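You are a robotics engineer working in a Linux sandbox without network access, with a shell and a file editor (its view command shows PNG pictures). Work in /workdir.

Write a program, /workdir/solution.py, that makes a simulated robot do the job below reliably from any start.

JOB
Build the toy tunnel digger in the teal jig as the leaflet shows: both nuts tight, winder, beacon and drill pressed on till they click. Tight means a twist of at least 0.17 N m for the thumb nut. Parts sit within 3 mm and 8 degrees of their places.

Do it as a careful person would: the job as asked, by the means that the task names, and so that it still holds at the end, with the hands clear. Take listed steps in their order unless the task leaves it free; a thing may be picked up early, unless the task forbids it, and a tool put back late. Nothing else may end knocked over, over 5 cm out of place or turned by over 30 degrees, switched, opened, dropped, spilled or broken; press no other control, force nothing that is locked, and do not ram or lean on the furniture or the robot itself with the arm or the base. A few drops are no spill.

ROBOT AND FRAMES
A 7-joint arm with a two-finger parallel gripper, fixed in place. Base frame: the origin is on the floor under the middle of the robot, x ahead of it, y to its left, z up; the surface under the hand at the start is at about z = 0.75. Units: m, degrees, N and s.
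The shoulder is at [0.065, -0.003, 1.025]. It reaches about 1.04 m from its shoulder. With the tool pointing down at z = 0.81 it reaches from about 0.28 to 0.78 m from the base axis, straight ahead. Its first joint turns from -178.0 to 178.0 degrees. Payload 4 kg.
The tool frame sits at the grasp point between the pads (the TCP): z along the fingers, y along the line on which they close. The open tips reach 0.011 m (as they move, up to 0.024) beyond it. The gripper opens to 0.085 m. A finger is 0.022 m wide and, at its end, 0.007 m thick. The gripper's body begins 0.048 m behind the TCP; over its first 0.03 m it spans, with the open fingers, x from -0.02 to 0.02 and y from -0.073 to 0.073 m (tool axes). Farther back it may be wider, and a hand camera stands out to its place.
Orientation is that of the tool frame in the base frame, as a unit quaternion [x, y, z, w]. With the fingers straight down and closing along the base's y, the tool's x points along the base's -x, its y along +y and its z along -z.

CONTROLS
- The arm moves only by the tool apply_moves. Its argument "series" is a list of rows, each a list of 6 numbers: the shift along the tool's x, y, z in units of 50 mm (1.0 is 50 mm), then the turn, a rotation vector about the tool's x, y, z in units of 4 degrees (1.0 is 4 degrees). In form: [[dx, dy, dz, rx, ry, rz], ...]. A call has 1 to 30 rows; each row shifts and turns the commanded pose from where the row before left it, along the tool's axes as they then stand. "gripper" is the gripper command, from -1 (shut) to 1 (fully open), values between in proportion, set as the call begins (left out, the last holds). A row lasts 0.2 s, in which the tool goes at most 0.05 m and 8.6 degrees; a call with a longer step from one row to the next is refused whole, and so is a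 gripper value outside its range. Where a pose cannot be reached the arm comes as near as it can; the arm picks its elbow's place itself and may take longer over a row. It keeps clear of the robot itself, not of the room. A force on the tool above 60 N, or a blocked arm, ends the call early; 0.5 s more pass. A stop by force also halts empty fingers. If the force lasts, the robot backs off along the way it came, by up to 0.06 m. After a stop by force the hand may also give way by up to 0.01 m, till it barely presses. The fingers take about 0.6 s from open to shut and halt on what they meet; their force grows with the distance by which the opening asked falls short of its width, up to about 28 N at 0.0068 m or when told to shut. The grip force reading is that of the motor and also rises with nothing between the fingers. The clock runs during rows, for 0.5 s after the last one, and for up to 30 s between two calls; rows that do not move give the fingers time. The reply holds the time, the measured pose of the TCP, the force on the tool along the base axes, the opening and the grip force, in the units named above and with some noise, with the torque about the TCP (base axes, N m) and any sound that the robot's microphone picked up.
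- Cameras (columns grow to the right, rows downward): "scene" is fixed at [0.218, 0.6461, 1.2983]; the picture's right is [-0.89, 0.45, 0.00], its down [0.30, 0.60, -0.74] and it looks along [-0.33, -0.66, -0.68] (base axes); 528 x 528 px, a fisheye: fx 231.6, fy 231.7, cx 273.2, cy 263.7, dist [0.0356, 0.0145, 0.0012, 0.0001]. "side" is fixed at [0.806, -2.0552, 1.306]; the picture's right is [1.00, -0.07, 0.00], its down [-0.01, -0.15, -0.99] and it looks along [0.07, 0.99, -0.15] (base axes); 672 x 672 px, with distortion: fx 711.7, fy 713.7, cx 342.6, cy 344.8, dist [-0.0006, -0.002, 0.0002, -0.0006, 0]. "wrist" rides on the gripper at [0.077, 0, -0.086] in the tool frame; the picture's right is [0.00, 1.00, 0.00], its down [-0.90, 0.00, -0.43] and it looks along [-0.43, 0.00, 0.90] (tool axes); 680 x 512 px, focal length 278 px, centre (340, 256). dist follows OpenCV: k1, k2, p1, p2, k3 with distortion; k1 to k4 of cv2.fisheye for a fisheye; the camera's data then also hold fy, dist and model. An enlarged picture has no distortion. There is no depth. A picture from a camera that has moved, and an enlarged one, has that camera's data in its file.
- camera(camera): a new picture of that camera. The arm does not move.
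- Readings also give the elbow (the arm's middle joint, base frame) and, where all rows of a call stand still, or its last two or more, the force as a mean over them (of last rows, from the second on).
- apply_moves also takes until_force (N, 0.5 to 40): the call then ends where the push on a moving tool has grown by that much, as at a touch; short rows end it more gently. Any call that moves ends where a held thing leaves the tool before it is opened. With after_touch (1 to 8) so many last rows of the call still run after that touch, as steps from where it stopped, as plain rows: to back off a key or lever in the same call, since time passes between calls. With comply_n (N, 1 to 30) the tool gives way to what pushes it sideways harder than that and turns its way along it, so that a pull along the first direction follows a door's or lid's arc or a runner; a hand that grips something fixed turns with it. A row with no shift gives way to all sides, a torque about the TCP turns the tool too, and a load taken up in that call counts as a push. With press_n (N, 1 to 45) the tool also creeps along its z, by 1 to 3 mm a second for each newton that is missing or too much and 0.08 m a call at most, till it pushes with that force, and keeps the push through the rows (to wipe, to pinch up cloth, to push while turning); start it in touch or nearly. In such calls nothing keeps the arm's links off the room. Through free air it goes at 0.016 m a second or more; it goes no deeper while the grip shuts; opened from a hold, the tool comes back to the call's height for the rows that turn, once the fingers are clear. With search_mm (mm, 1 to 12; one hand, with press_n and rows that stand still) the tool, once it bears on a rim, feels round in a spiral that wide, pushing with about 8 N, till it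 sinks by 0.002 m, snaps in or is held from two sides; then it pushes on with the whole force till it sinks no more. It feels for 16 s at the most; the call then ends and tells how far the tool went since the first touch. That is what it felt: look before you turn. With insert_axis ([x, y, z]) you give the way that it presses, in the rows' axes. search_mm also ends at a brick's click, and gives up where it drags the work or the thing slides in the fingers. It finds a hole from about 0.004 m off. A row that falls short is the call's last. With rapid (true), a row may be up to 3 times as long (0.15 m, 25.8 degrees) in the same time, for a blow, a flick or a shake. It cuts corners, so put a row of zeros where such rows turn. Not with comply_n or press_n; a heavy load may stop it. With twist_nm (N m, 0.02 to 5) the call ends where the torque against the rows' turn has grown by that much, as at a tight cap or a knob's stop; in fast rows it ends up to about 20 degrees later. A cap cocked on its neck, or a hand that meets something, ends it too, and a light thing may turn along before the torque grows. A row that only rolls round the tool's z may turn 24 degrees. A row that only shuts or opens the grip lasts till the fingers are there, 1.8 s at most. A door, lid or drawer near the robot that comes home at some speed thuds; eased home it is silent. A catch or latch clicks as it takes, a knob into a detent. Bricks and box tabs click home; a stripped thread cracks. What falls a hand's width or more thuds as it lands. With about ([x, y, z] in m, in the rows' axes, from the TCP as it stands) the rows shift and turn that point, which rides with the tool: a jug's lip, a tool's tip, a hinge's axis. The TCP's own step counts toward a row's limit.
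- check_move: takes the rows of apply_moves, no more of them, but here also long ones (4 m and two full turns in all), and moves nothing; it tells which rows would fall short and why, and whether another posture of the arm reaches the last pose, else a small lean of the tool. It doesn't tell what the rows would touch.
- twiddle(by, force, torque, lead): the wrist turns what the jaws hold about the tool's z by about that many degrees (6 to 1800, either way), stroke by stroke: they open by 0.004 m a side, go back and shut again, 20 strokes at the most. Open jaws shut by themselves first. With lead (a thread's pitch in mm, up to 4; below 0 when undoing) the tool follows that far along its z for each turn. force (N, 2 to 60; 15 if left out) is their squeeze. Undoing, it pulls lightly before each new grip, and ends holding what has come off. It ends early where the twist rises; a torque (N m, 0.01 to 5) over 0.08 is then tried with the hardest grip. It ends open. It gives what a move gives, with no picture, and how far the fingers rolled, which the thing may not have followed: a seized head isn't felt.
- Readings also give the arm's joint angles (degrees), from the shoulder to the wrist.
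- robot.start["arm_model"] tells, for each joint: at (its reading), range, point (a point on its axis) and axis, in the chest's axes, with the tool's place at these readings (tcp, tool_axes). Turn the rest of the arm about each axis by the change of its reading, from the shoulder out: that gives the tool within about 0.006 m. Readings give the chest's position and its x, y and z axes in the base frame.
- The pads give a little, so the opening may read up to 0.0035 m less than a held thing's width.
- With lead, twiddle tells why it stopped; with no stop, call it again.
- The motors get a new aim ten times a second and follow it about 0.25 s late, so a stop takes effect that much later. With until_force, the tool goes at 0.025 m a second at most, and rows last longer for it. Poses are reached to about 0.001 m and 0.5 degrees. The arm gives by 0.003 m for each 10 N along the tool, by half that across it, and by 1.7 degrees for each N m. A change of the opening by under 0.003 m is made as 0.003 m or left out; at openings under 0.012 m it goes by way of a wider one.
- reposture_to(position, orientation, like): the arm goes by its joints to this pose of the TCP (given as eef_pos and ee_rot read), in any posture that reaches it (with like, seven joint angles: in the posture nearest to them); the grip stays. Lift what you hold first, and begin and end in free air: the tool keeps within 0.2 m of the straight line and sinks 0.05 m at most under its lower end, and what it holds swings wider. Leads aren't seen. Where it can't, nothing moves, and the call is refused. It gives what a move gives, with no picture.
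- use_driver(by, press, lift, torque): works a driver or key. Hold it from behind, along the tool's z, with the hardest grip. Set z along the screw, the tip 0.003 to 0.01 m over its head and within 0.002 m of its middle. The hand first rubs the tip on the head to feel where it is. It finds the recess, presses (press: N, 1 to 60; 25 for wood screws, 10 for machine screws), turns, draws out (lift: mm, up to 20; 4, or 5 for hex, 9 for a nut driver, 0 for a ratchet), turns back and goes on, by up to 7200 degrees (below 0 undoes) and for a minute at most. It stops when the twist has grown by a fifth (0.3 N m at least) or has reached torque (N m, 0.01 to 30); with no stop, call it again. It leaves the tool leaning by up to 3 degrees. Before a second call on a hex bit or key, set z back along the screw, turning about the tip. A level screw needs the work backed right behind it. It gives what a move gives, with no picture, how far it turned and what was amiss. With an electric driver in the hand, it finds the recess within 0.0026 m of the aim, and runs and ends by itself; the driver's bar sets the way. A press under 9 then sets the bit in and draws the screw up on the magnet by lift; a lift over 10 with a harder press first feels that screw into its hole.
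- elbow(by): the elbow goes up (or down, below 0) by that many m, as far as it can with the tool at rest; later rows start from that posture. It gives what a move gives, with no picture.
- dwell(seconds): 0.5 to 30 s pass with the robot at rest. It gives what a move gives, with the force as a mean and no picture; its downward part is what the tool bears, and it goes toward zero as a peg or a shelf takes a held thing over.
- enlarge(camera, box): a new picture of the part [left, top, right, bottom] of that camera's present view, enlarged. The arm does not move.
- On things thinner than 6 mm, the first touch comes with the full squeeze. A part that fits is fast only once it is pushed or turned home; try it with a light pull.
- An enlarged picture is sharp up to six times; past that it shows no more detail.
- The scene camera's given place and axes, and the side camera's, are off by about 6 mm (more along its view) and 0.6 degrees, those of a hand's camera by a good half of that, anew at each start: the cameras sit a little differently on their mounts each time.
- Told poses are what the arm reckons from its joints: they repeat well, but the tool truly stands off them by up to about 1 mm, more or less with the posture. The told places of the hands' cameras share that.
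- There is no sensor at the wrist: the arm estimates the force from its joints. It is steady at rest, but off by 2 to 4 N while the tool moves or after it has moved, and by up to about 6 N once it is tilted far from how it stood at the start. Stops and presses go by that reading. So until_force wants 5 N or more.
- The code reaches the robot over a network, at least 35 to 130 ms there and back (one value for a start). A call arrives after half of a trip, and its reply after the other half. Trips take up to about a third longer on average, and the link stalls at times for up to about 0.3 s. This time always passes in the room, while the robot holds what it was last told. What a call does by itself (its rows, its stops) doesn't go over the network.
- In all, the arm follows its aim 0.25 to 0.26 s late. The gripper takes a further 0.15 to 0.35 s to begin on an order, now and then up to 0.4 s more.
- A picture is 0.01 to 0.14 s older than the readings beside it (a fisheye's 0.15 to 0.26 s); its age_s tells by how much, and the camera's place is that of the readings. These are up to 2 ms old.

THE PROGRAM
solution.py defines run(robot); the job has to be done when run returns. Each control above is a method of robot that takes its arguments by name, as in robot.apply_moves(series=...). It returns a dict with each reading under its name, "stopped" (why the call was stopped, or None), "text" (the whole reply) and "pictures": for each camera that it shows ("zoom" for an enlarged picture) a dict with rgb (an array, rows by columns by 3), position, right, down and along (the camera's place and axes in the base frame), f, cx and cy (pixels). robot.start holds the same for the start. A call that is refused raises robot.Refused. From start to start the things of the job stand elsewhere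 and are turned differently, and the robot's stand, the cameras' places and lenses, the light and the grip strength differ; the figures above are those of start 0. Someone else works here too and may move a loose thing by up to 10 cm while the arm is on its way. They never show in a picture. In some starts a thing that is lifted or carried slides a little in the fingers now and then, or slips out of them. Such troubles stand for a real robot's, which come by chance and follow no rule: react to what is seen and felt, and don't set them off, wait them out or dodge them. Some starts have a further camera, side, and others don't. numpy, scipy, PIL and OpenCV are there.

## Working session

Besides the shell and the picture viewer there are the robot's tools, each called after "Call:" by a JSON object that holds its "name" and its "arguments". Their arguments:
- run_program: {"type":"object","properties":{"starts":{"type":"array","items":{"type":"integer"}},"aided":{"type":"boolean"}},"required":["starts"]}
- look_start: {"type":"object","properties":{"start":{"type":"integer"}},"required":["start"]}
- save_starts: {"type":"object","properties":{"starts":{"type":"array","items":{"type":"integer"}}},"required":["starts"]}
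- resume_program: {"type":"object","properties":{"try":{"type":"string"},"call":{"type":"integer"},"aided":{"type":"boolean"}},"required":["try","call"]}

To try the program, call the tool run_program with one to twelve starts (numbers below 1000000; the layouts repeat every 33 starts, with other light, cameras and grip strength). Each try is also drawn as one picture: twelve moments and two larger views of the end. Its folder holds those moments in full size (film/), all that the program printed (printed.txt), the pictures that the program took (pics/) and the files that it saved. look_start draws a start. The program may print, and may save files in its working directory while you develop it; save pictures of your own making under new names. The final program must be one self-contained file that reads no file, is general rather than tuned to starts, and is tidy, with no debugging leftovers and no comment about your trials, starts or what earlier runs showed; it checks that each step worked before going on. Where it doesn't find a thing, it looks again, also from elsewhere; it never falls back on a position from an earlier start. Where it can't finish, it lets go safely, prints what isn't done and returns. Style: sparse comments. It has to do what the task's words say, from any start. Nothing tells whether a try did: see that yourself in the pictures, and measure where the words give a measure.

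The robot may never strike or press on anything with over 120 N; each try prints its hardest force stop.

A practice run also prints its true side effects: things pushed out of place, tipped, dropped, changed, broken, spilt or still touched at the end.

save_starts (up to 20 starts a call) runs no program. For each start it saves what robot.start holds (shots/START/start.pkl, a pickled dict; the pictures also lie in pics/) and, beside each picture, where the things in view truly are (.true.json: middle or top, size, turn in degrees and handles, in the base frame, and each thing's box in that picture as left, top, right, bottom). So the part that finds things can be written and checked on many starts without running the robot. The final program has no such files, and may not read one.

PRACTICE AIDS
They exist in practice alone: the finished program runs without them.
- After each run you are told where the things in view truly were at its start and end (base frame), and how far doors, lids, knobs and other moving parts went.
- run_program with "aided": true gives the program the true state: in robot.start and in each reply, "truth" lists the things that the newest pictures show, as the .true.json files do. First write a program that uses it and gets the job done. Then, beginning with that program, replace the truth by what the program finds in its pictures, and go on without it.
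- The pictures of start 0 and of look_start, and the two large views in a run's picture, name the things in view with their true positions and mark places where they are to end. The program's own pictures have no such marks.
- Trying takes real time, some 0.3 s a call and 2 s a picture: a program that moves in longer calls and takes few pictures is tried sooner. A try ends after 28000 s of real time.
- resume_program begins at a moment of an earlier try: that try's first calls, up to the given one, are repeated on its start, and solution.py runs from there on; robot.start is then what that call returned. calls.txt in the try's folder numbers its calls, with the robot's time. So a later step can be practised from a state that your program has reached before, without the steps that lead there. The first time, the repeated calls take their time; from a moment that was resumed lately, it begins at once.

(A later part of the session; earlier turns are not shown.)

Call:
{"name": "run_program", "arguments": {"starts": [35,4,11,15,20,26,27,32]}}

```text
start 35: the program ran to its end; ended at 378 s after 290 calls; force stops 0; side effects: none; picture: runs/026_start35/film.png
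truly, at the start (base frame, m): black chassis middle [0.4, 0.719, 0.784], turned -154.0 degrees; wheel axle middle [0.2, 0.59, 0.777], turned -46.0 degrees; wheel axle middle [0.293, 0.559, 0.777], turned -58.0 degrees; white motor middle [0.122, 0.508, 0.782], turned -100.0 degrees; red gear middle [0.303, 0.457, 0.761], turned 37.0 degrees; blue gear middle [0.414, 0.314, 0.761], turned -68.0 degrees; green shaft middle [0.317, 0.314, 0.772], turned 64.0 degrees; yellow shell middle [0.679, 0.267, 0.77], turned -41.0 degrees; exhaust pipe middle [0.589, 0.068, 0.773], turned -176.0 degrees; exhaust pipe middle [0.463, 0.211, 0.773], turned -103.0 degrees; red seat middle [0.715, -0.027, 0.765], turned 91.0 degrees; orange cab middle [0.543, 0.118, 0.774], turned 167.0 degrees; thumb nut middle [0.45, 0.269, 0.757], turned 161.0 degrees; thumb nut middle [0.686, 0.1, 0.757], turned 63.0 degrees; blue beacon middle [0.735, 0.041, 0.76], turned 32.0 degrees; silver winder middle [0.779, 0.076, 0.766], turned -75.0 degrees
truly, at the end (base frame, m): black chassis middle [0.4, 0.719, 0.784], turned -154.0 degrees; wheel axle middle [0.2, 0.59, 0.777], turned -46.0 degrees; wheel axle middle [0.293, 0.559, 0.777], turned -58.0 degrees; white motor middle [0.122, 0.508, 0.782], turned -100.0 degrees; red gear middle [0.303, 0.457, 0.761], turned 37.0 degrees; blue gear middle [0.414, 0.314, 0.761], turned -68.0 degrees; green shaft middle [0.317, 0.314, 0.772], turned 64.0 degrees; yellow shell middle [0.679, 0.267, 0.77], turned -41.0 degrees; exhaust pipe middle [0.589, 0.068, 0.773], turned -176.0 degrees; exhaust pipe middle [0.463, 0.211, 0.773], turned -103.0 degrees; red seat middle [0.715, -0.027, 0.765], turned 91.0 degrees; orange cab middle [0.543, 0.118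, 0.774], turned 167.0 degrees; thumb nut middle [0.45, 0.269, 0.757], turned 161.0 degrees; thumb nut middle [0.686, 0.1, 0.757], turned 63.0 degrees; blue beacon middle [0.735, 0.041, 0.76], turned 32.0 degrees; silver winder middle [0.779, 0.076, 0.766], turned -75.0 degrees
.py", line 1425, in search
    raise Lost(f'the {thing.name} was not found')
<run_path>.Lost: the chassis was not found

left ['chassis', 'axle', 'axle', 'motor', 'red gear', 'blue gear', 'shaft', 'shell', 'nut', 'nut', 'winder', 'seat', 'cab', 'beacon', 'pipe', 'pipe', 'drill']

start 4: the program ran to its end; ended at 59 s after 31 calls; force stops 0; side effects: none; picture: runs/026_start4/film.png
truly, at the start (base frame, m): black chassis middle [0.742, 0.511, 0.784], turned 6.0 degrees; wheel axle middle [0.521, 0.533, 0.777], turned -103.0 degrees; wheel axle middle [0.604, 0.384, 0.777], turned -86.0 degrees; white motor middle [0.438, 0.421, 0.782], turned -180.0 degrees; red gear middle [0.455, 0.333, 0.761], turned 134.0 degrees; blue gear middle [0.505, 0.263, 0.761], turned 173.0 degrees; green shaft middle [0.433, 0.222, 0.772], turned -23.0 degrees; yellow shell middle [0.451, -0.205, 0.77], turned 84.0 degrees; exhaust pipe middle [0.66, 0.073, 0.773], turned 59.0 degrees; exhaust pipe middle [0.445, -0.035, 0.773], turned -16.0 degrees; red seat middle [0.838, -0.066, 0.765], turned 117.0 degrees; orange cab middle [0.584, -0.275, 0.774], turned -118.0 degrees; thumb nut middle [0.543, 0.14, 0.757], turned 130.0 degrees; thumb nut middle [0.56, -0.144, 0.757], turned -167.0 degrees; blue beacon middle [0.84, -0.116, 0.76], turned 6.0 degrees; silver winder middle [0.647, -0.171, 0.766], turned 27.0 degrees
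truly, at the end (base frame, m): black chassis middle [0.742, 0.511, 0.784], turned 6.0 degrees; wheel axle middle [0.521, 0.533, 0.777], turned -103.0 degrees; wheel axle middle [0.604, 0.384, 0.777], turned -86.0 degrees; white motor middle [0.438, 0.421, 0.782], turned -180.0 degrees; red gear middle [0.455, 0.333, 0.761], turned 134.0 degrees; blue gear middle [0.505, 0.263, 0.761], turned 173.0 degrees; green shaft middle [0.433, 0.222, 0.772], turned -23.0 degrees; yellow shell middle [0.451, -0.205, 0.77], turned 84.0 degrees; exhaust pipe middle [0.66, 0.073, 0.773], turned 59.0 degrees; exhaust pipe middle [0.445, -0.035, 0.773], turned -16.0 degrees; red seat middle [0.838, -0.066, 0.765], turned 117.0 degrees; orange cab middle [0.584, -0.275, 0.774], turned -118.0 degrees; thumb nut middle [0.543, 0.14, 0.757], turned 130.0 degrees; thumb nut middle [0.56, -0.144, 0.757], turned -167.0 degrees; blue beacon middle [0.84, -0.116, 0.76], turned 6.0 degrees; silver winder middle [0.647, -0.171, 0.766], turned 27.0 degrees
left ['chassis', 'axle', 'axle', 'motor', 'red gear', 'blue gear', 'shaft', 'shell', 'nut', 'nut', 'winder', 'seat', 'cab', 'beacon', 'pipe', 'pipe', 'drill']

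start 11: the program ran to its end; ended at 60 s after 34 calls; force stops 0; side effects: none; picture: runs/026_start11/film.png
truly, at the start (base frame, m): black chassis middle [0.394, 0.646, 0.784], turned 33.0 degrees; wheel axle middle [0.237, 0.498, 0.777], turned -47.0 degrees; wheel axle middle [0.291, 0.389, 0.777], turned -24.0 degrees; white motor middle [0.171, 0.443, 0.782], turned 46.0 degrees; red gear middle [0.396, 0.503, 0.761], turned -35.0 degrees; blue gear middle [0.407, 0.337, 0.761], turned 98.0 degrees; green shaft middle [0.364, 0.29, 0.772], turned 65.0 degrees; yellow shell middle [0.887, 0.196, 0.77], turned -122.0 degrees; exhaust pipe middle [0.796, 0.106, 0.773], turned 69.0 degrees; exhaust pipe middle [0.765, -0.109, 0.773], turned -78.0 degrees; red seat middle [0.738, -0.053, 0.765], turned -122.0 degrees; orange cab middle [0.887, -0.017, 0.774], turned 56.0 degrees; thumb nut middle [0.572, 0.11, 0.757], turned -79.0 degrees; thumb nut middle [0.731, 0.024, 0.757], turned 28.0 degrees; blue beacon middle [0.55, 0.057, 0.76], turned 6.0 degrees; silver winder middle [0.539, 0.191, 0.766], turned -150.0 degrees
truly, at the end (base frame, m): black chassis middle [0.394, 0.646, 0.784], turned 33.0 degrees; wheel axle middle [0.237, 0.498, 0.777], turned -47.0 degrees; wheel axle middle [0.291, 0.389, 0.777], turned -24.0 degrees; white motor middle [0.171, 0.443, 0.782], turned 46.0 degrees; red gear middle [0.396, 0.503, 0.761], turned -35.0 degrees; blue gear middle [0.407, 0.337, 0.761], turned 98.0 degrees; green shaft middle [0.364, 0.29, 0.772], turned 65.0 degrees; yellow shell middle [0.887, 0.196, 0.77], turned -122.0 degrees; exhaust pipe middle [0.796, 0.106, 0.773], turned 69.0 degrees; exhaust pipe middle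 [0.765, -0.109, 0.773], turned -78.0 degrees; red seat middle [0.738, -0.053, 0.765], turned -122.0 degrees; orange cab middle [0.887, -0.017, 0.774], turned 56.0 degrees; thumb nut middle [0.572, 0.11, 0.757], turned -79.0 degrees; thumb nut middle [0.731, 0.024, 0.757], turned 28.0 degrees; blue beacon middle [0.55, 0.057, 0.76], turned 6.0 degrees; silver winder middle [0.539, 0.191, 0.766], turned -150.0 degrees
left ['chassis', 'axle', 'axle', 'motor', 'red gear', 'blue gear', 'shaft', 'shell', 'nut', 'nut', 'winder', 'seat', 'cab', 'beacon', 'pipe', 'pipe', 'drill']

start 15: the program ran to its end; ended at 60 s after 32 calls; force stops 0; side effects: none; picture: runs/026_start15/film.png
truly, at the start (base frame, m): black chassis middle [0.335, 0.675, 0.784], turned -45.0 degrees; wheel axle middle [0.194, 0.691, 0.777], turned -44.0 degrees; wheel axle middle [0.333, 0.54, 0.777], turned -38.0 degrees; white motor middle [0.281, 0.457, 0.782], turned -110.0 degrees; red gear middle [0.167, 0.535, 0.761], turned -42.0 degrees; blue gear middle [0.11, 0.62, 0.761], turned -95.0 degrees; green shaft middle [0.357, 0.393, 0.772], turned 49.0 degrees; yellow shell middle [0.691, 0.312, 0.77], turned -38.0 degrees; exhaust pipe middle [0.799, 0.144, 0.773], turned 42.0 degrees; exhaust pipe middle [0.626, 0.421, 0.773], turned 30.0 degrees; red seat middle [0.768, 0.396, 0.765], turned -69.0 degrees; orange cab middle [0.4, 0.281, 0.774], turned 136.0 degrees; thumb nut middle [0.484, 0.337, 0.757], turned 91.0 degrees; thumb nut middle [0.451, 0.222, 0.757], turned -22.0 degrees; blue beacon middle [0.786, 0.194, 0.76], turned -5.0 degrees; silver winder middle [0.541, 0.194, 0.766], turned 71.0 degrees
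truly, at the end (base frame, m): black chassis middle [0.335, 0.675, 0.784], turned -45.0 degrees; wheel axle middle [0.194, 0.691, 0.777], turned -44.0 degrees; wheel axle middle [0.333, 0.54, 0.777], turned -38.0 degrees; white motor middle [0.281, 0.457, 0.782], turned -110.0 degrees; red gear middle [0.167, 0.535, 0.761], turned -42.0 degrees; blue gear middle [0.11, 0.62, 0.761], turned -95.0 degrees; green shaft middle [0.357, 0.393, 0.772], turned 49.0 degrees; yellow shell middle [0.691, 0.312, 0.77], turned -38.0 degrees; exhaust pipe middle [0.799, 0.144, 0.773], turned 42.0 degrees; exhaust pipe middle [0.626, 0.421, 0.773], turned 30.0 degrees; red seat middle [0.768, 0.396, 0.765], turned -69.0 degrees; orange cab middle [0.4, 0.281, 0.774], turned 136.0 degrees; thumb nut middle [0.484, 0.337, 0.757], turned 91.0 degrees; thumb nut middle [0.451, 0.222, 0.757], turned -22.0 degrees; silver winder middle [0.541, 0.194, 0.766], turned 71.0 degrees; brown drill middle [0.589, 0.274, 0.768], turned -135.0 degrees
left ['chassis', 'axle', 'axle', 'motor', 'red gear', 'blue gear', 'shaft', 'shell', 'nut', 'nut', 'winder', 'seat', 'cab', 'beacon', 'pipe', 'pipe', 'drill']

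start 20: the program ran to its end; ended at 57 s after 32 calls; force stops 0; side effects: none; picture: runs/026_start20/film.png
truly, at the start (base frame, m): black chassis middle [0.695, 0.415, 0.784], turned -13.0 degrees; wheel axle middle [0.489, 0.408, 0.777], turned -94.0 degrees; wheel axle middle [0.478, 0.3, 0.777], turned -105.0 degrees; white motor middle [0.401, 0.424, 0.782], turned -83.0 degrees; red gear middle [0.456, 0.477, 0.761], turned -177.0 degrees; blue gear middle [0.483, 0.205, 0.761], turned 164.0 degrees; green shaft middle [0.411, 0.145, 0.772], turned 16.0 degrees; yellow shell middle [0.609, -0.143, 0.77], turned -94.0 degrees; exhaust pipe middle [0.39, -0.147, 0.773], turned 51.0 degrees; exhaust pipe middle [0.766, -0.222, 0.773], turned 57.0 degrees; red seat middle [0.436, -0.01, 0.765], turned -48.0 degrees; orange cab middle [0.512, -0.275, 0.774], turned -114.0 degrees; thumb nut middle [0.438, 0.05, 0.757], turned -135.0 degrees; thumb nut middle [0.386, 0.055, 0.757], turned 151.0 degrees; blue beacon middle [0.618, -0.293, 0.76], turned -18.0 degrees; silver winder middle [0.487, -0.34, 0.766], turned 112.0 degrees
truly, at the end (base frame, m): black chassis middle [0.695, 0.415, 0.784], turned -13.0 degrees; wheel axle middle [0.489, 0.408, 0.777], turned -94.0 degrees; wheel axle middle [0.478, 0.3, 0.777], turned -105.0 degrees; white motor middle [0.401, 0.424, 0.782], turned -83.0 degrees; red gear middle [0.456, 0.477, 0.761], turned -177.0 degrees; blue gear middle [0.483, 0.205, 0.761], turned 164.0 degrees; green shaft middle [0.411, 0.145, 0.772], turned 16.0 degrees; yellow shell middle [0.609, -0.143, 0.77], turned -94.0 degrees; exhaust pipe middle [0.39, -0.147, 0.773], turned 51.0 degrees; exhaust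 pipe middle [0.766, -0.222, 0.773], turned 57.0 degrees; red seat middle [0.436, -0.01, 0.765], turned -48.0 degrees; orange cab middle [0.512, -0.275, 0.774], turned -114.0 degrees; thumb nut middle [0.438, 0.05, 0.757], turned -135.0 degrees; thumb nut middle [0.386, 0.055, 0.757], turned 151.0 degrees; blue beacon middle [0.618, -0.293, 0.76], turned -18.0 degrees; silver winder middle [0.487, -0.34, 0.766], turned 112.0 degrees
left ['chassis', 'axle', 'axle', 'motor', 'red gear', 'blue gear', 'shaft', 'shell', 'nut', 'nut', 'winder', 'seat', 'cab', 'beacon', 'pipe', 'pipe', 'drill']

start 26: the program ran to its end; ended at 56 s after 30 calls; force stops 0; side effects: none; picture: runs/026_start26/film.png
truly, at the start (base frame, m): black chassis middle [0.179, 0.66, 0.784], turned -48.0 degrees; wheel axle middle [0.031, 0.62, 0.777], turned -60.0 degrees; wheel axle middle [0.146, 0.55, 0.777], turned -66.0 degrees; white motor middle [0.054, 0.483, 0.782], turned -172.0 degrees; red gear middle [0.164, 0.351, 0.761], turned 180.0 degrees; blue gear middle [0.101, 0.431, 0.761], turned -12.0 degrees; green shaft middle [0.203, 0.42, 0.772], turned 28.0 degrees; yellow shell middle [0.668, 0.306, 0.77], turned 147.0 degrees; exhaust pipe middle [0.501, 0.367, 0.773], turned -51.0 degrees; exhaust pipe middle [0.241, 0.351, 0.773], turned 30.0 degrees; red seat middle [0.286, 0.391, 0.765], turned -152.0 degrees; orange cab middle [0.56, 0.097, 0.774], turned 81.0 degrees; thumb nut middle [0.337, 0.362, 0.757], turned 2.0 degrees; thumb nut middle [0.318, 0.217, 0.757], turned 47.0 degrees; blue beacon middle [0.424, 0.373, 0.76], turned -139.0 degrees; silver winder middle [0.355, 0.318, 0.766], turned -142.0 degrees
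truly, at the end (base frame, m): black chassis middle [0.179, 0.66, 0.784], turned -48.0 degrees; wheel axle middle [0.031, 0.62, 0.777], turned -60.0 degrees; wheel axle middle [0.146, 0.55, 0.777], turned -66.0 degrees; white motor middle [0.054, 0.483, 0.782], turned -172.0 degrees; red gear middle [0.164, 0.351, 0.761], turned 180.0 degrees; blue gear middle [0.101, 0.431, 0.761], turned -12.0 degrees; green shaft middle [0.203, 0.42, 0.772], turned 28.0 degrees; yellow shell middle [0.668, 0.306, 0.77], turned 147.0 degrees; exhaust pipe middle [0.501, 0.367, 0.773], turned -51.0 degrees; exhaust pipe middle [0.241, 0.351, 0.773], turned 30.0 degrees; red seat middle [0.286, 0.391, 0.765], turned -152.0 degrees; orange cab middle [0.56, 0.097, 0.774], turned 81.0 degrees; thumb nut middle [0.337, 0.362, 0.757], turned 2.0 degrees; thumb nut middle [0.318, 0.217, 0.757], turned 47.0 degrees; blue beacon middle [0.424, 0.373, 0.76], turned -139.0 degrees; silver winder middle [0.355, 0.318, 0.766], turned -142.0 degrees
left ['chassis', 'axle', 'axle', 'motor', 'red gear', 'blue gear', 'shaft', 'shell', 'nut', 'nut', 'winder', 'seat', 'cab', 'beacon', 'pipe', 'pipe', 'drill']

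start 27: the program ran to its end; ended at 61 s after 33 calls; force stops 0; side effects: none; picture: runs/026_start27/film.png
truly, at the start (base frame, m): black chassis middle [0.438, 0.569, 0.784], turned 38.0 degrees; wheel axle middle [0.288, 0.482, 0.777], turned -60.0 degrees; wheel axle middle [0.365, 0.408, 0.777], turned -60.0 degrees; white motor middle [0.248, 0.386, 0.782], turned 75.0 degrees; red gear middle [0.387, 0.177, 0.761], turned -40.0 degrees; blue gear middle [0.478, 0.168, 0.761], turned -133.0 degrees; green shaft middle [0.432, 0.237, 0.772], turned 58.0 degrees; yellow shell middle [0.746, 0.108, 0.77], turned -47.0 degrees; exhaust pipe middle [0.491, 0.046, 0.773], turned 60.0 degrees; exhaust pipe middle [0.634, -0.043, 0.773], turned 97.0 degrees; red seat middle [0.86, 0.004, 0.765], turned -56.0 degrees; orange cab middle [0.549, 0.106, 0.774], turned 35.0 degrees; thumb nut middle [0.604, 0.144, 0.757], turned 85.0 degrees; thumb nut middle [0.445, 0.132, 0.757], turned -17.0 degrees; blue beacon middle [0.692, -0.093, 0.76], turned 53.0 degrees; silver winder middle [0.756, -0.096, 0.766], turned -60.0 degrees
truly, at the end (base frame, m): black chassis middle [0.438, 0.569, 0.784], turned 38.0 degrees; wheel axle middle [0.288, 0.482, 0.777], turned -60.0 degrees; wheel axle middle [0.365, 0.408, 0.777], turned -60.0 degrees; white motor middle [0.248, 0.386, 0.782], turned 75.0 degrees; red gear middle [0.387, 0.177, 0.761], turned -40.0 degrees; blue gear middle [0.478, 0.168, 0.761], turned -133.0 degrees; green shaft middle [0.432, 0.237, 0.772], turned 58.0 degrees; yellow shell middle [0.746, 0.108, 0.77], turned -47.0 degrees; exhaust pipe middle [0.491, 0.046, 0.773], turned 60.0 degrees; exhaust pipe middle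 [0.634, -0.043, 0.773], turned 97.0 degrees; red seat middle [0.86, 0.004, 0.765], turned -56.0 degrees; orange cab middle [0.549, 0.106, 0.774], turned 35.0 degrees; thumb nut middle [0.604, 0.144, 0.757], turned 85.0 degrees; thumb nut middle [0.445, 0.132, 0.757], turned -17.0 degrees; blue beacon middle [0.692, -0.093, 0.76], turned 53.0 degrees; silver winder middle [0.756, -0.096, 0.766], turned -60.0 degrees
left ['chassis', 'axle', 'axle', 'motor', 'red gear', 'blue gear', 'shaft', 'shell', 'nut', 'nut', 'winder', 'seat', 'cab', 'beacon', 'pipe', 'pipe', 'drill']

start 32: the program ran to its end; ended at 136 s after 153 calls; force stops 0; side effects: none; picture: runs/026_start32/film.png
truly, at the start (base frame, m): black chassis middle [0.2, 0.77, 0.784], turned -145.0 degrees; wheel axle middle [-0.012, 0.597, 0.777], turned -42.0 degrees; wheel axle middle [0.124, 0.594, 0.777], turned -55.0 degrees; white motor middle [0.206, 0.634, 0.782], turned 123.0 degrees; red gear middle [0.052, 0.509, 0.761], turned -166.0 degrees; blue gear middle [0.304, 0.368, 0.761], turned 42.0 degrees; green shaft middle [0.175, 0.418, 0.772], turned 13.0 degrees; yellow shell middle [0.523, 0.338, 0.77], turned -44.0 degrees; exhaust pipe middle [0.27, 0.307, 0.773], turned 83.0 degrees; exhaust pipe middle [0.612, 0.214, 0.773], turned 159.0 degrees; red seat middle [0.572, 0.153, 0.765], turned 146.0 degrees; orange cab middle [0.412, 0.161, 0.774], turned -5.0 degrees; thumb nut middle [0.343, 0.31, 0.757], turned -83.0 degrees; thumb nut middle [0.393, 0.342, 0.757], turned 41.0 degrees; blue beacon middle [0.68, 0.435, 0.76], turned 100.0 degrees; silver winder middle [0.7, 0.198, 0.766], turned -45.0 degrees
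truly, at the end (base frame, m): black chassis middle [0.2, 0.77, 0.784], turned -145.0 degrees; wheel axle middle [-0.012, 0.597, 0.777], turned -42.0 degrees; wheel axle middle [0.124, 0.594, 0.777], turned -55.0 degrees; white motor middle [0.206, 0.634, 0.782], turned 123.0 degrees; red gear middle [0.052, 0.509, 0.761], turned -166.0 degrees; blue gear middle [0.304, 0.368, 0.761], turned 42.0 degrees; green shaft middle [0.175, 0.418, 0.772], turned 13.0 degrees; yellow shell middle [0.523, 0.338, 0.77], turned -44.0 degrees; exhaust pipe middle [0.27, 0.307, 0.773], turned 83.0 degrees; exhaust pipe middle [0.612, 0.214, 0.773], turned 159.0 degrees; red seat middle [0.572, 0.153, 0.765], turned 146.0 degrees; orange cab middle [0.412, 0.161, 0.774], turned -5.0 degrees; thumb nut middle [0.343, 0.31, 0.757], turned -83.0 degrees; thumb nut middle [0.393, 0.342, 0.757], turned 41.0 degrees; blue beacon middle [0.68, 0.435, 0.76], turned 100.0 degrees; silver winder middle [0.7, 0.198, 0.766], turned -45.0 degrees
le "solution.py", line 1302, in find_jig
    raise Lost('the jig was not found')
<run_path>.Lost: the jig was not found

left ['chassis', 'axle', 'axle', 'motor', 'red gear', 'blue gear', 'shaft', 'shell', 'nut', 'nut', 'winder', 'seat', 'cab', 'beacon', 'pipe', 'pipe', 'drill']
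```

```bash
cd /workdir/dev && for s in 35 4 11 15 20 26 27 32; do echo "== $s"; grep -E "unwound|jig |mount|leaflet|glide" ../runs/026_start$s/log.txt | cut -c1-170 | head -6; done; grep -E "found|search|study" ../runs/026_start35/log.txt | cut -c1-150 | head -24; sed 's/"clock: .*//' ../runs/026_start32/replies.txt | head -4 | cut -c1-640
```

```text
== 35
2 unwound (146.10 -18.00 145.50 89.30 10.30 75.80 38.20)
5 jig (0.472 0.402 0.757) -44.55 (0.451 1782)
11 glide stopped None (0.0488 5.55) (175.10 -37.70 93.70 65.20 45.80 97.40 -29.30) ()
13 glide stopped None (0.048 5.63) (175.40 -37.70 93.80 64.90 45.80 97.60 -29.30) ()
15 glide stopped None (0.0471 5.07) (175.30 -37.60 93.60 65.10 45.70 97.50 -29.00) ()
22 glide stopped None (0.21 22.43) (175.50 -26.80 94.40 79.60 35.20 83.60 -28.20) ()
== 4
2 unwound (17.50 17.80 15.70 82.00 -5.00 80.80 28.50)
4 jig (0.626 0.207 0.748) -90.18 (0.548 1854)
30 mount (2.20 -3.80 -3.60) (-0.057 -0.093 -0.398) (0.74 0.73 0.86 0.64 0.76) jig (0.625 0.211 0.75) -89.90
30 leaflet 0.622 (0.021 0.074 0.00) -2.12 edges 0.389 0.235 0.289
== 11
2 unwound (-20.80 26.10 -16.80 76.00 7.40 79.10 -22.00)
4 jig (0.542 0.343 0.751) -44.90 (0.623 1695)
33 mount (2.20 1.00 -4.20) (-0.347 -0.082 -0.157) (0.69 0.55 0.74 0.68 0.54) jig (0.541 0.343 0.75) -44.96
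33 leaflet 0.646 (0.043 0.084 0.003) 2.16 edges 0.389 0.235 0.289
== 15
2 unwound (48.20 15.60 32.10 96.50 -8.80 70.40 24.30)
5 jig (0.471 0.484 0.747) -45.08 (0.582 1796)
31 mount (0.2 0.6 -1.70) (0.103 0.279 -0.133) (0.78 0.5 0.61 0.72 0.55) jig (0.472 0.484 0.75) -45.05
31 leaflet 0.656 (0.017 0.099 0.001) -0.0251 edges 0.389 0.235 0.289
== 20
2 unwound (-50.10 24.30 -25.90 80.70 10.60 77.40 -18.00)
5 jig (0.573 0.107 0.751) -89.85 (0.594 1818)
31 mount (2.80 -1.80 0.6) (-0.097 -0.245 0.079) (0.73 0.55 0.84 0.52 0.63) jig (0.576 0.109 0.75) -89.91
31 leaflet 0.571 (0.029 0.093 0.002) -1.32 edges 0.391 0.235 0.289
== 26
2 unwound (29.50 25.60 15.40 80.20 -7.00 75.20 22.70)
4 jig (0.329 0.481 0.752) -45.18 (0.606 1819)
29 mount (1.30 -2.30 -0.00) (0.127 0.171 -0.308) (0.77 0.56 0.82 0.75 0.63) jig (0.328 0.484 0.75) -44.90
29 leaflet 0.636 (0.014 0.085 0.001) 2.37 edges 0.391 0.235 0.289
== 27
2 unwound (-40.90 17.20 -37.90 90.70 10.80 75.80 -19.70)
5 jig (0.543 0.266 0.748) -44.61 (0.653 1787)
32 mount (-2.40 -0.00 -2.30) (0.3 0.04 0.323) (0.72 0.61 0.78 0.76 0.66) jig (0.542 0.273 0.75) -45.01
32 leaflet 0.695 (0.019 0.095 0.001) -0.0362 edges 0.391 0.235 0.289
== 32
2 unwound (89.40 10.80 -16.50 84.80 2.90 85.00 0.8)
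3 glide stopped None (0.00533 10.02) (81.90 -11.20 -16.30 114.40 -6.20 50.50 8.10) ()
5 glide stopped None (0.00565 9.92) (82.00 -11.20 -16.30 114.40 -6.20 50.40 8.10) ()
7 glide stopped None (0.00565 9.92) (82.00 -11.20 -16.30 114.40 -6.20 50.40 8.10) ()
9 glide stopped None (0.108 12.02) (85.20 11.10 -22.10 84.30 5.60 69.50 -4.20) ()
11 glide stopped None (0.108 12.18) (85.10 11.00 -22.10 84.30 5.60 69.40 -4.20) ()
123 found shell (0.63 0.63) (0.252 0.044)
123 found chassis (0.09 0.06) (-0.03 -0.255)
123 found drill (0.74 0.74) (0.187 -0.065)
123 found axle (0.12 0.11) (-0.028 -0.226)
123 found axle (0.12 0.11) (-0.028 -0.226)
123 found cab (0.58 0.56) (0.261 -0.158)
123 found shaft (0.44 0.44) (-0.037 -0.178)
123 found red gear (0.32 0.32) (-0.148 -0.087)
123 found blue gear (0.33 0.33) (0.031 -0.11)
123 found seat (0.65 0.65) (0.486 -0.139)
123 found nut (0.44 0.43) (0.088 -0.116)
123 found nut (0.43 0.09) (0.375 -0.069)
123 found beacon (0.67) (0.452 -0.076)
123 found pipe (0.66 0.5) (0.139 -0.148)
123 found pipe (0.5 0.24) (0.329 -0.16)
123 found motor (0.24 0.2) (0.318 -0.251)
123 found winder (0.47 0.47) (0.458 -0.02)
126 search chassis 1 ((0.05 (-27.36 29.32 0.638)) (0.04 (-30.31 34.39 0.854)) (0.04 (-22.42 29.52 0.63)))
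150 study chassis 2 0.07 (0.09 0.07 0.03 0.03 0.03) (34.10 (-0.0274 -0.342 0.0604))
153 search chassis 1 ((0.05 (-7.03 3.59 0.681)) (0.03 (-9.72 36.01 0.711)))
181 search chassis 6 ((0.14 (-3.43 -7.24 0.799)) (0.14 (-10.94 0.163 0.567)) (0.07 (-3.52 -7.24 0.692)))
238 study chassis 3 0.07 () False
289 study chassis 3 0.07 (0.05) (39.90 (0.0646 0.0863 0.105))
    self.search(thing)
1 apply_moves {'series': 6} {'stopped': None, 'clock': 2.8, 'eef_pos': [-0.0259, 0.3753, 1.1011], 'ee_rot': [0.599, 0.801, -0.001, 0.0], 'wrist_force': [1.2, 2.3, 0.4], 'torque': [-0.37, 0.07, 0.04], 'gripper_width': 0.0853, 'grasp_force': 0.1, 'joint angles': [89.4, 10.8, -16.4, 84.8, 2.9, 85.0, 0.6], 'elbow': [0.0661, 0.0769, 1.438], "joints allow a turn about the tool's z of": [0.0, -30.0]} 
2 elbow {'by': 0.25} {'stopped': None, 'clock': 3.6, 'eef_pos': [-0.026, 0.3753, 1.1012], 'ee_rot': [0.598, 0.802, -0.001, 0.0], 'wrist_force': [1.1, 2.2, 0.4], 'torque': [-0.36, 0.08, 0.02], 'gripper_width': 0.0853, 'grasp_force': 0.1, 'joint angles': [89.4, 10.8, -16.5, 84.8, 2.9, 85.0, 0.8], 'elbow': [0.0661, 0.0769, 1.438], 'out of reach, approached as far as the arm can': 'row 1'} 'clock: 3.6\neef_pos: [-0.026, 0.3753, 1.1012]\nee_rot: [0.598, 0.802, -0.001, 0.0]\nwrist_force: [1.1, 2.2, 0.4]\ntorque: [-0.36, 0.08, 0.02]\ngripper_width: 0.0853\ngrasp_force: 0.1\njoint angles: [89.4, 10.8, -16.5, 84.8, 2.9, 85.0, 0.8]\nelbow: [0
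3 apply_moves {'series': 12} {'stopped': None, 'clock': 6.1, 'eef_pos': [-0.0198, 0.3514, 1.0847], 'ee_rot': [0.601, 0.767, 0.143, -0.174], 'wrist_force': [0.4, -0.3, 0.5], 'torque': [-0.18, 0.06, 0.08], 'gripper_width': 0.0853, 'grasp_force': 0.0, 'joint angles': [81.9, -11.2, -16.3, 114.4, -6.2, 50.5, 8.1], 'elbow': [0.054, -0.0831, 1.437], 'out of reach, approached as far as the arm can': "row 9 (row 9: the arm would meet the robot's body; short by 0.004 m and 3.0 degrees)", "joints allow a turn about the tool's z of": [150.0, -30.0]} 
4 elbow {'by': 0.25} {'stopped': None, 'clock': 7.0, 'eef_pos': [-0.0203, 0.3518, 1.0851], 'ee_rot': [0.6, 0.767, 0.143, -0.175], 'wrist_force': [0.7, -0.5, 0.9], 'torque': [-0.19, 0.08, 0.04], 'gripper_width': 0.0853, 'grasp_force': 0.0, 'joint angles': [82.0, -11.2, -16.3, 114.4, -6.2, 50.4, 8.1], 'elbow': [0.054, -0.0831, 1.437], 'out of reach, approached as far as the arm can': 'row 1'} 'clock: 7.0\neef_pos: [-0.0203, 0.3518, 1.0851]\nee_rot: [0.6, 0.767, 0.143, -0.175]\nwrist_force: [0.7, -0.5, 0.9]\ntorque: [-0.19, 0.08, 0.04]\ngripper_width: 0.0853\ngrasp_force: 0.0\njoint angles: [82.0, -11.2, -16.3, 114.4, -6.2, 50.4, 8.1]\
```

```bash
cd /workdir/dev; wc -l s*.py tail.py; cat mk.sh; cat s4_arm.py
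```

```text
   212 s1_geo.py
   133 s2_models.py
   316 s3_vision.py
   203 s4_arm.py
   219 s5_kinds.py
   129 s6_plan.py
   375 s7_bench.py
   362 s8_job.py
    13 st.py
    61 tail.py
  2023 total
#!/bin/bash
# mk.sh UNTIL [RESUME]
cd /workdir/dev; (cat s[1-8]_*.py tail.py; echo "UNTIL=${1:-17}"; echo "RESUME='${2}'"; cat extra.py 2>/dev/null) > ../solution.py; python -m py_compile ../solution.py


# ---------------------------------------------------------------- the arm

SHOULDER = np.array([0.06, 0, 1.025])
UPPER_ARM, FOREARM, WRIST = 0.4208, 0.3143, 0.3095
FULL_REACH = 0.722
MAST, MAST_RADIUS = np.array([-0.12, 0, 1.445]), 0.205
DOWN = np.diag([-1.0, 1, -1])
STILL = [0.0] * 6
Posture = collections.namedtuple('Posture', 'reach bend roll twist headroom')


def azimuth(p):
    return np.degrees(np.arctan2(p[1] - SHOULDER[1], p[0] - SHOULDER[0]))


def wrist_of(T):
    return T[..., :3, 3] - WRIST * T[..., :3, 2]


def posture(T):
    """The arm with its elbow up. twist: how far the wrist's bend is from downward; headroom: the elbow's distance from the mast."""
    w = wrist_of(T) - SHOULDER
    d = np.linalg.norm(w, axis=-1)
    rise = np.arcsin(w[..., 2] / d) + np.arccos(np.clip((UPPER_ARM ** 2 + d * d - FOREARM ** 2) / (2 * UPPER_ARM * d), -1, 1))
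    upper = np.cos(rise)[..., None] * unit(w * [1, 1, 0]) + np.sin(rise)[..., None] * EZ
    fore = unit(w - UPPER_ARM * upper)
    side = unit(np.cross(EZ, w))
    twist = np.degrees(np.arctan2(*[(way * T[..., :3, 2]).sum(-1) for way in (side, np.cross(side, fore))]))
    fore = np.einsum('...i,...ij->...j', fore, T[..., :3, :3])
    headroom = np.linalg.norm(SHOULDER + UPPER_ARM * upper - MAST, axis=-1) - MAST_RADIUS
    return Posture(d, angle(fore, EZ), np.degrees(np.arctan2(fore[..., 1], fore[..., 0])), np.abs(twist), headroom)


def strain(T):
    """How awkward tool poses are for the arm; endless where it can't work in them."""
    d, bend, roll, twist, headroom = posture(T)
    tilt = angle(T[..., :3, 2], -EZ)
    cost = tilt / 60 + np.abs(roll) / 400 + ramp(np.abs(roll), 120, 158) + ramp(d, 0.68, FULL_REACH)
    cost += ramp(twist, 45, 97) + ramp(bend, 35, 22) + 3 * ramp(d, FULL_REACH - 0.012, FULL_REACH - 0.006)
    works = (d > 0.28) & (d < FULL_REACH - 0.003) & (bend > 22) & (bend < 110) & (np.abs(roll) < 155) & (tilt < 62) & (twist < 97)
    return np.where(works & (headroom > 0), cost, np.inf)


def passable(path):
    """Whether the wrist keeps away from its straight position and its stops."""
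    arm = posture(np.array(path))
    return arm.bend.min() > 19 and arm.twist.max() < 105 and np.abs(arm.roll).max() < 168


def workable(T):
    """Whether the arm can still take a pose that has drifted from what was planned."""
    return passable([T]) and posture(T).reach < FULL_REACH + 0.004


def within_reach(T):
    """The nearest pose, further in or further out, that the arm can take."""
    w = wrist_of(T) - SHOULDER
    for shifts in (np.zeros(1), np.arange(0.24 - np.hypot(*w[:2]), 0.2, 0.002)):
        options = np.repeat(T[None], len(shifts), 0)
        options[:, :3, 3] += np.outer(shifts, unit(w * [1, 1, 0]))
        arm = posture(options)
        fine = (arm.reach <= FULL_REACH) & (arm.bend < 112) & (arm.headroom > 0)
        if fine.any():
            return options[fine][np.abs(shifts[fine]).argmin()]
    return T


def line(A, B, step=0.045, turn=8.0):
    d, a = gap(A, B)
    spin = rotvec(A[:3, :3].T @ B[:3, :3])
    return [pose(A[:3, 3] + (B[:3, 3] - A[:3, 3]) * s, A[:3, :3] @ rot(spin, s))
            for s in np.linspace(0, 1, int(max(d / step, a / turn)) + 2)[1:]]


def swing(corners, step, turn, upright):
    """Poses along a polyline, turning the way round that the wrist allows; upright (0 to 1) lessens the lean midway."""
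    ends = corners[0], corners[-1]
    leans = [rotvec(turn_onto(-EZ, T[:3, 2])) for T in ends]
    yaws = [yaw_of(rot(lean, -1) @ T[:3, :3] @ DOWN) for lean, T in zip(leans, ends)]
    wanted = posture(ends[1]).roll - posture(ends[0]).roll + wrap(azimuth(wrist_of(ends[1])) - azimuth(wrist_of(ends[0])))
    spin = wanted + wrap(yaws[1] - yaws[0] - wanted)
    pts = np.array([T[:3, 3] for T in corners])
    run = np.r_[0, np.cumsum(np.linalg.norm(np.diff(pts, axis=0), axis=1) + 1e-9)]
    count = int(max(run[-1] / step, np.hypot(spin, np.linalg.norm(leans[1] - leans[0]) + 90 * upright) / turn)) + 2
    return [pose([np.interp(s * run[-1], run, c) for c in pts.T],
                 rot(leans[0] + (leans[1] - leans[0]) * s, 1 - upright * np.sin(np.pi * s)) @ rot(EZ, yaws[0] + spin * s) @ DOWN) for s in np.linspace(0, 1, count)]


class Arm:
    """Moves in the base frame. The robot goes on from its commanded pose, so that pose is tracked as aim."""

    def __init__(self, robot):
        self.robot = robot
        self.mount, self.white = TOLD_MOUNT, np.full(3, 255, np.float32)
        self.sounds, self.emptied = [], False
        self.read(robot.start)
        self.aim = self.tool

    def read(self, reply):
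        self.reply = reply
        self.tool = pose(reply['eef_pos'], Rotation.from_quat(reply['ee_rot']).as_matrix())
        self.width, self.force = reply['gripper_width'], np.array(reply['wrist_force'])
        self.sounds += [row for row in reply.get('text', '').splitlines() if row.startswith('heard')]
        self.emptied |= 'left the tool' in str(reply.get('stopped'))
        return reply

    def run(self, path, rest=0, **options):
        """Follows the poses; tells whether it got to the last."""
        rows, ends, T = [], [], self.aim
        for corner in path:
            for nxt in line(T, corner, 0.0499, 8.5):
                step = inv(T) @ nxt
                rows.append([*map(float, step[:3, 3] / 0.05), *map(float, rotvec(step[:3, :3]) / 4)])
                ends.append(T := nxt)
        rows, ends = rows + [STILL] * rest, ends + [T] * rest
        for first in range(0, len(rows), 30):
            reply = self.read(self.robot.apply_moves(series=rows[first:first + 30], **options))
            self.aim = ends[:first + 30][-1]
            d, a = gap(self.aim, self.tool)
            if reply['stopped'] or d > 0.006 or a > 3:
                self.aim = self.tool
                return False
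        return True

    def trim(self):
        """At rest in free air, draws the tracked aim toward the tool: after a stop the two can differ."""
        d, a = gap(self.aim, self.tool)
        shift = (self.tool - self.aim)[:3, 3] * (0.6 if d < 1.5 * MM else 1)
        turn = np.radians(rotvec(self.tool[:3, :3] @ self.aim[:3, :3].T)) * (0.5 if a < 1 else 1)
        self.aim = nudge(self.aim, np.r_[shift, turn], self.aim[:3, 3])

    def raise_elbow(self, slack):
        if abs(self.reply['joint angles'][2]) > slack:
            self.read(self.robot.elbow(by=0.25))

    def unwind(self):
        """Turns the last joint to the middle of its range, which lets the elbow come up."""
        self.spin(self.reply['joint angles'][6], EZ)
        self.raise_elbow(8)

    def glide(self, path):
        """Follows a path through free air, keeping the elbow up."""
        count = -(-len(path) // 16)
        for k in range(count):
            if not self.run(path[k * len(path) // count:(k + 1) * len(path) // count], rest=2 * (k == count - 1)):
                return False
            self.raise_elbow(22)
        self.trim()
        return True

    def feel(self, end, step=0.002, force=6.0):
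        """Moves straight on till something resists; tells whether nothing did."""
        return self.run(line(self.aim, end, step), rest=1, until_force=force)

    def steer(self, via, end, step=0.002):
        """Feels its way through via to end, taking out on the way what the arm is off by."""
        for goal in (shifted(via, 2.5 * MM * unit(via[:3, 3] - end[:3, 3])), via):
            if not self.feel(goal, 0.005):
                return False
            self.trim()
        return self.run(line(via, end, step), rest=1, until_force=6)

    def grope(self, way):
        """Presses along a way and feels round for a hole."""
        reply = self.read(self.robot.apply_moves(series=[STILL] * 2, press_n=7, search_mm=3.5,
                                                 insert_axis=[float(c) for c in way @ self.tool[:3, :3]]))
        log('  grope', extra(reply)[:70])  #D
        self.aim = self.tool
        if 'measured' not in str(reply['stopped']):
            self.run([shifted(self.aim, -2.5 * MM * way)], rest=2)
            self.aim = self.tool

    def spin(self, by, axis, **options):
        """Turns about an axis (tool frame) through the TCP; tells whether it went all the way."""
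        count = int(abs(by) / (14 if axis[2] == 1 else 8)) + 1
        reply = self.read(self.robot.apply_moves(series=[[0, 0, 0, *map(float, axis * by / count / 4)]] * count, **options))
        self.aim = self.tool if reply['stopped'] else self.aim @ pose(R=rot(axis, by))
        return not reply['stopped']

    def open_to(self, width):
        self.run([], rest=1, gripper=float(np.clip(width / 0.0425 - 1, -1, 1)))

    def photo(self, points=None, margin=0.01):
        """A wrist picture, enlarged so that it just holds the points."""
        if points is None:
            return View(self.robot.camera(camera='wrist')['pictures']['wrist'], self, self.width)
        whole = self.robot.start['pictures']['wrist']
        size = np.array(whole['rgb'].shape[1::-1], float)
        q = apply(inv(self.tool @ self.mount), points)
        depth = np.maximum(q[:, 2:], 0.03)
        px = [whole['cx'], whole['cy']] + whole['f'] * q[:, :2] / depth
        lo, hi = (px - whole['f'] * margin / depth).min(0).clip(0, size), (px + whole['f'] * margin / depth).max(0).clip(0, size)
        span = size * np.clip(((hi - lo) / size).max(), 1 / 6, 1)
        corner = np.clip((lo + hi - span) / 2, 0, size - span)
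        reply = self.robot.enlarge(camera='wrist', box=[int(round(c)) for c in (*corner, *(corner + span))])
        return View(reply['pictures']['zoom'], self, self.width)

    def facing(self, point, distance, lean, spin, side):
        """The tool's pose that has a point in the clear part of the picture, leaning outward, the camera spun from the far side."""
        R = rot(EZ, azimuth(point)) @ rot(EX, side) @ rot(EY, -lean) @ rot(EZ, 180 + spin) @ DOWN
        return pose(point - R @ apply(self.mount, distance * unit(np.array([0, -0.3, 1]))), R)
```

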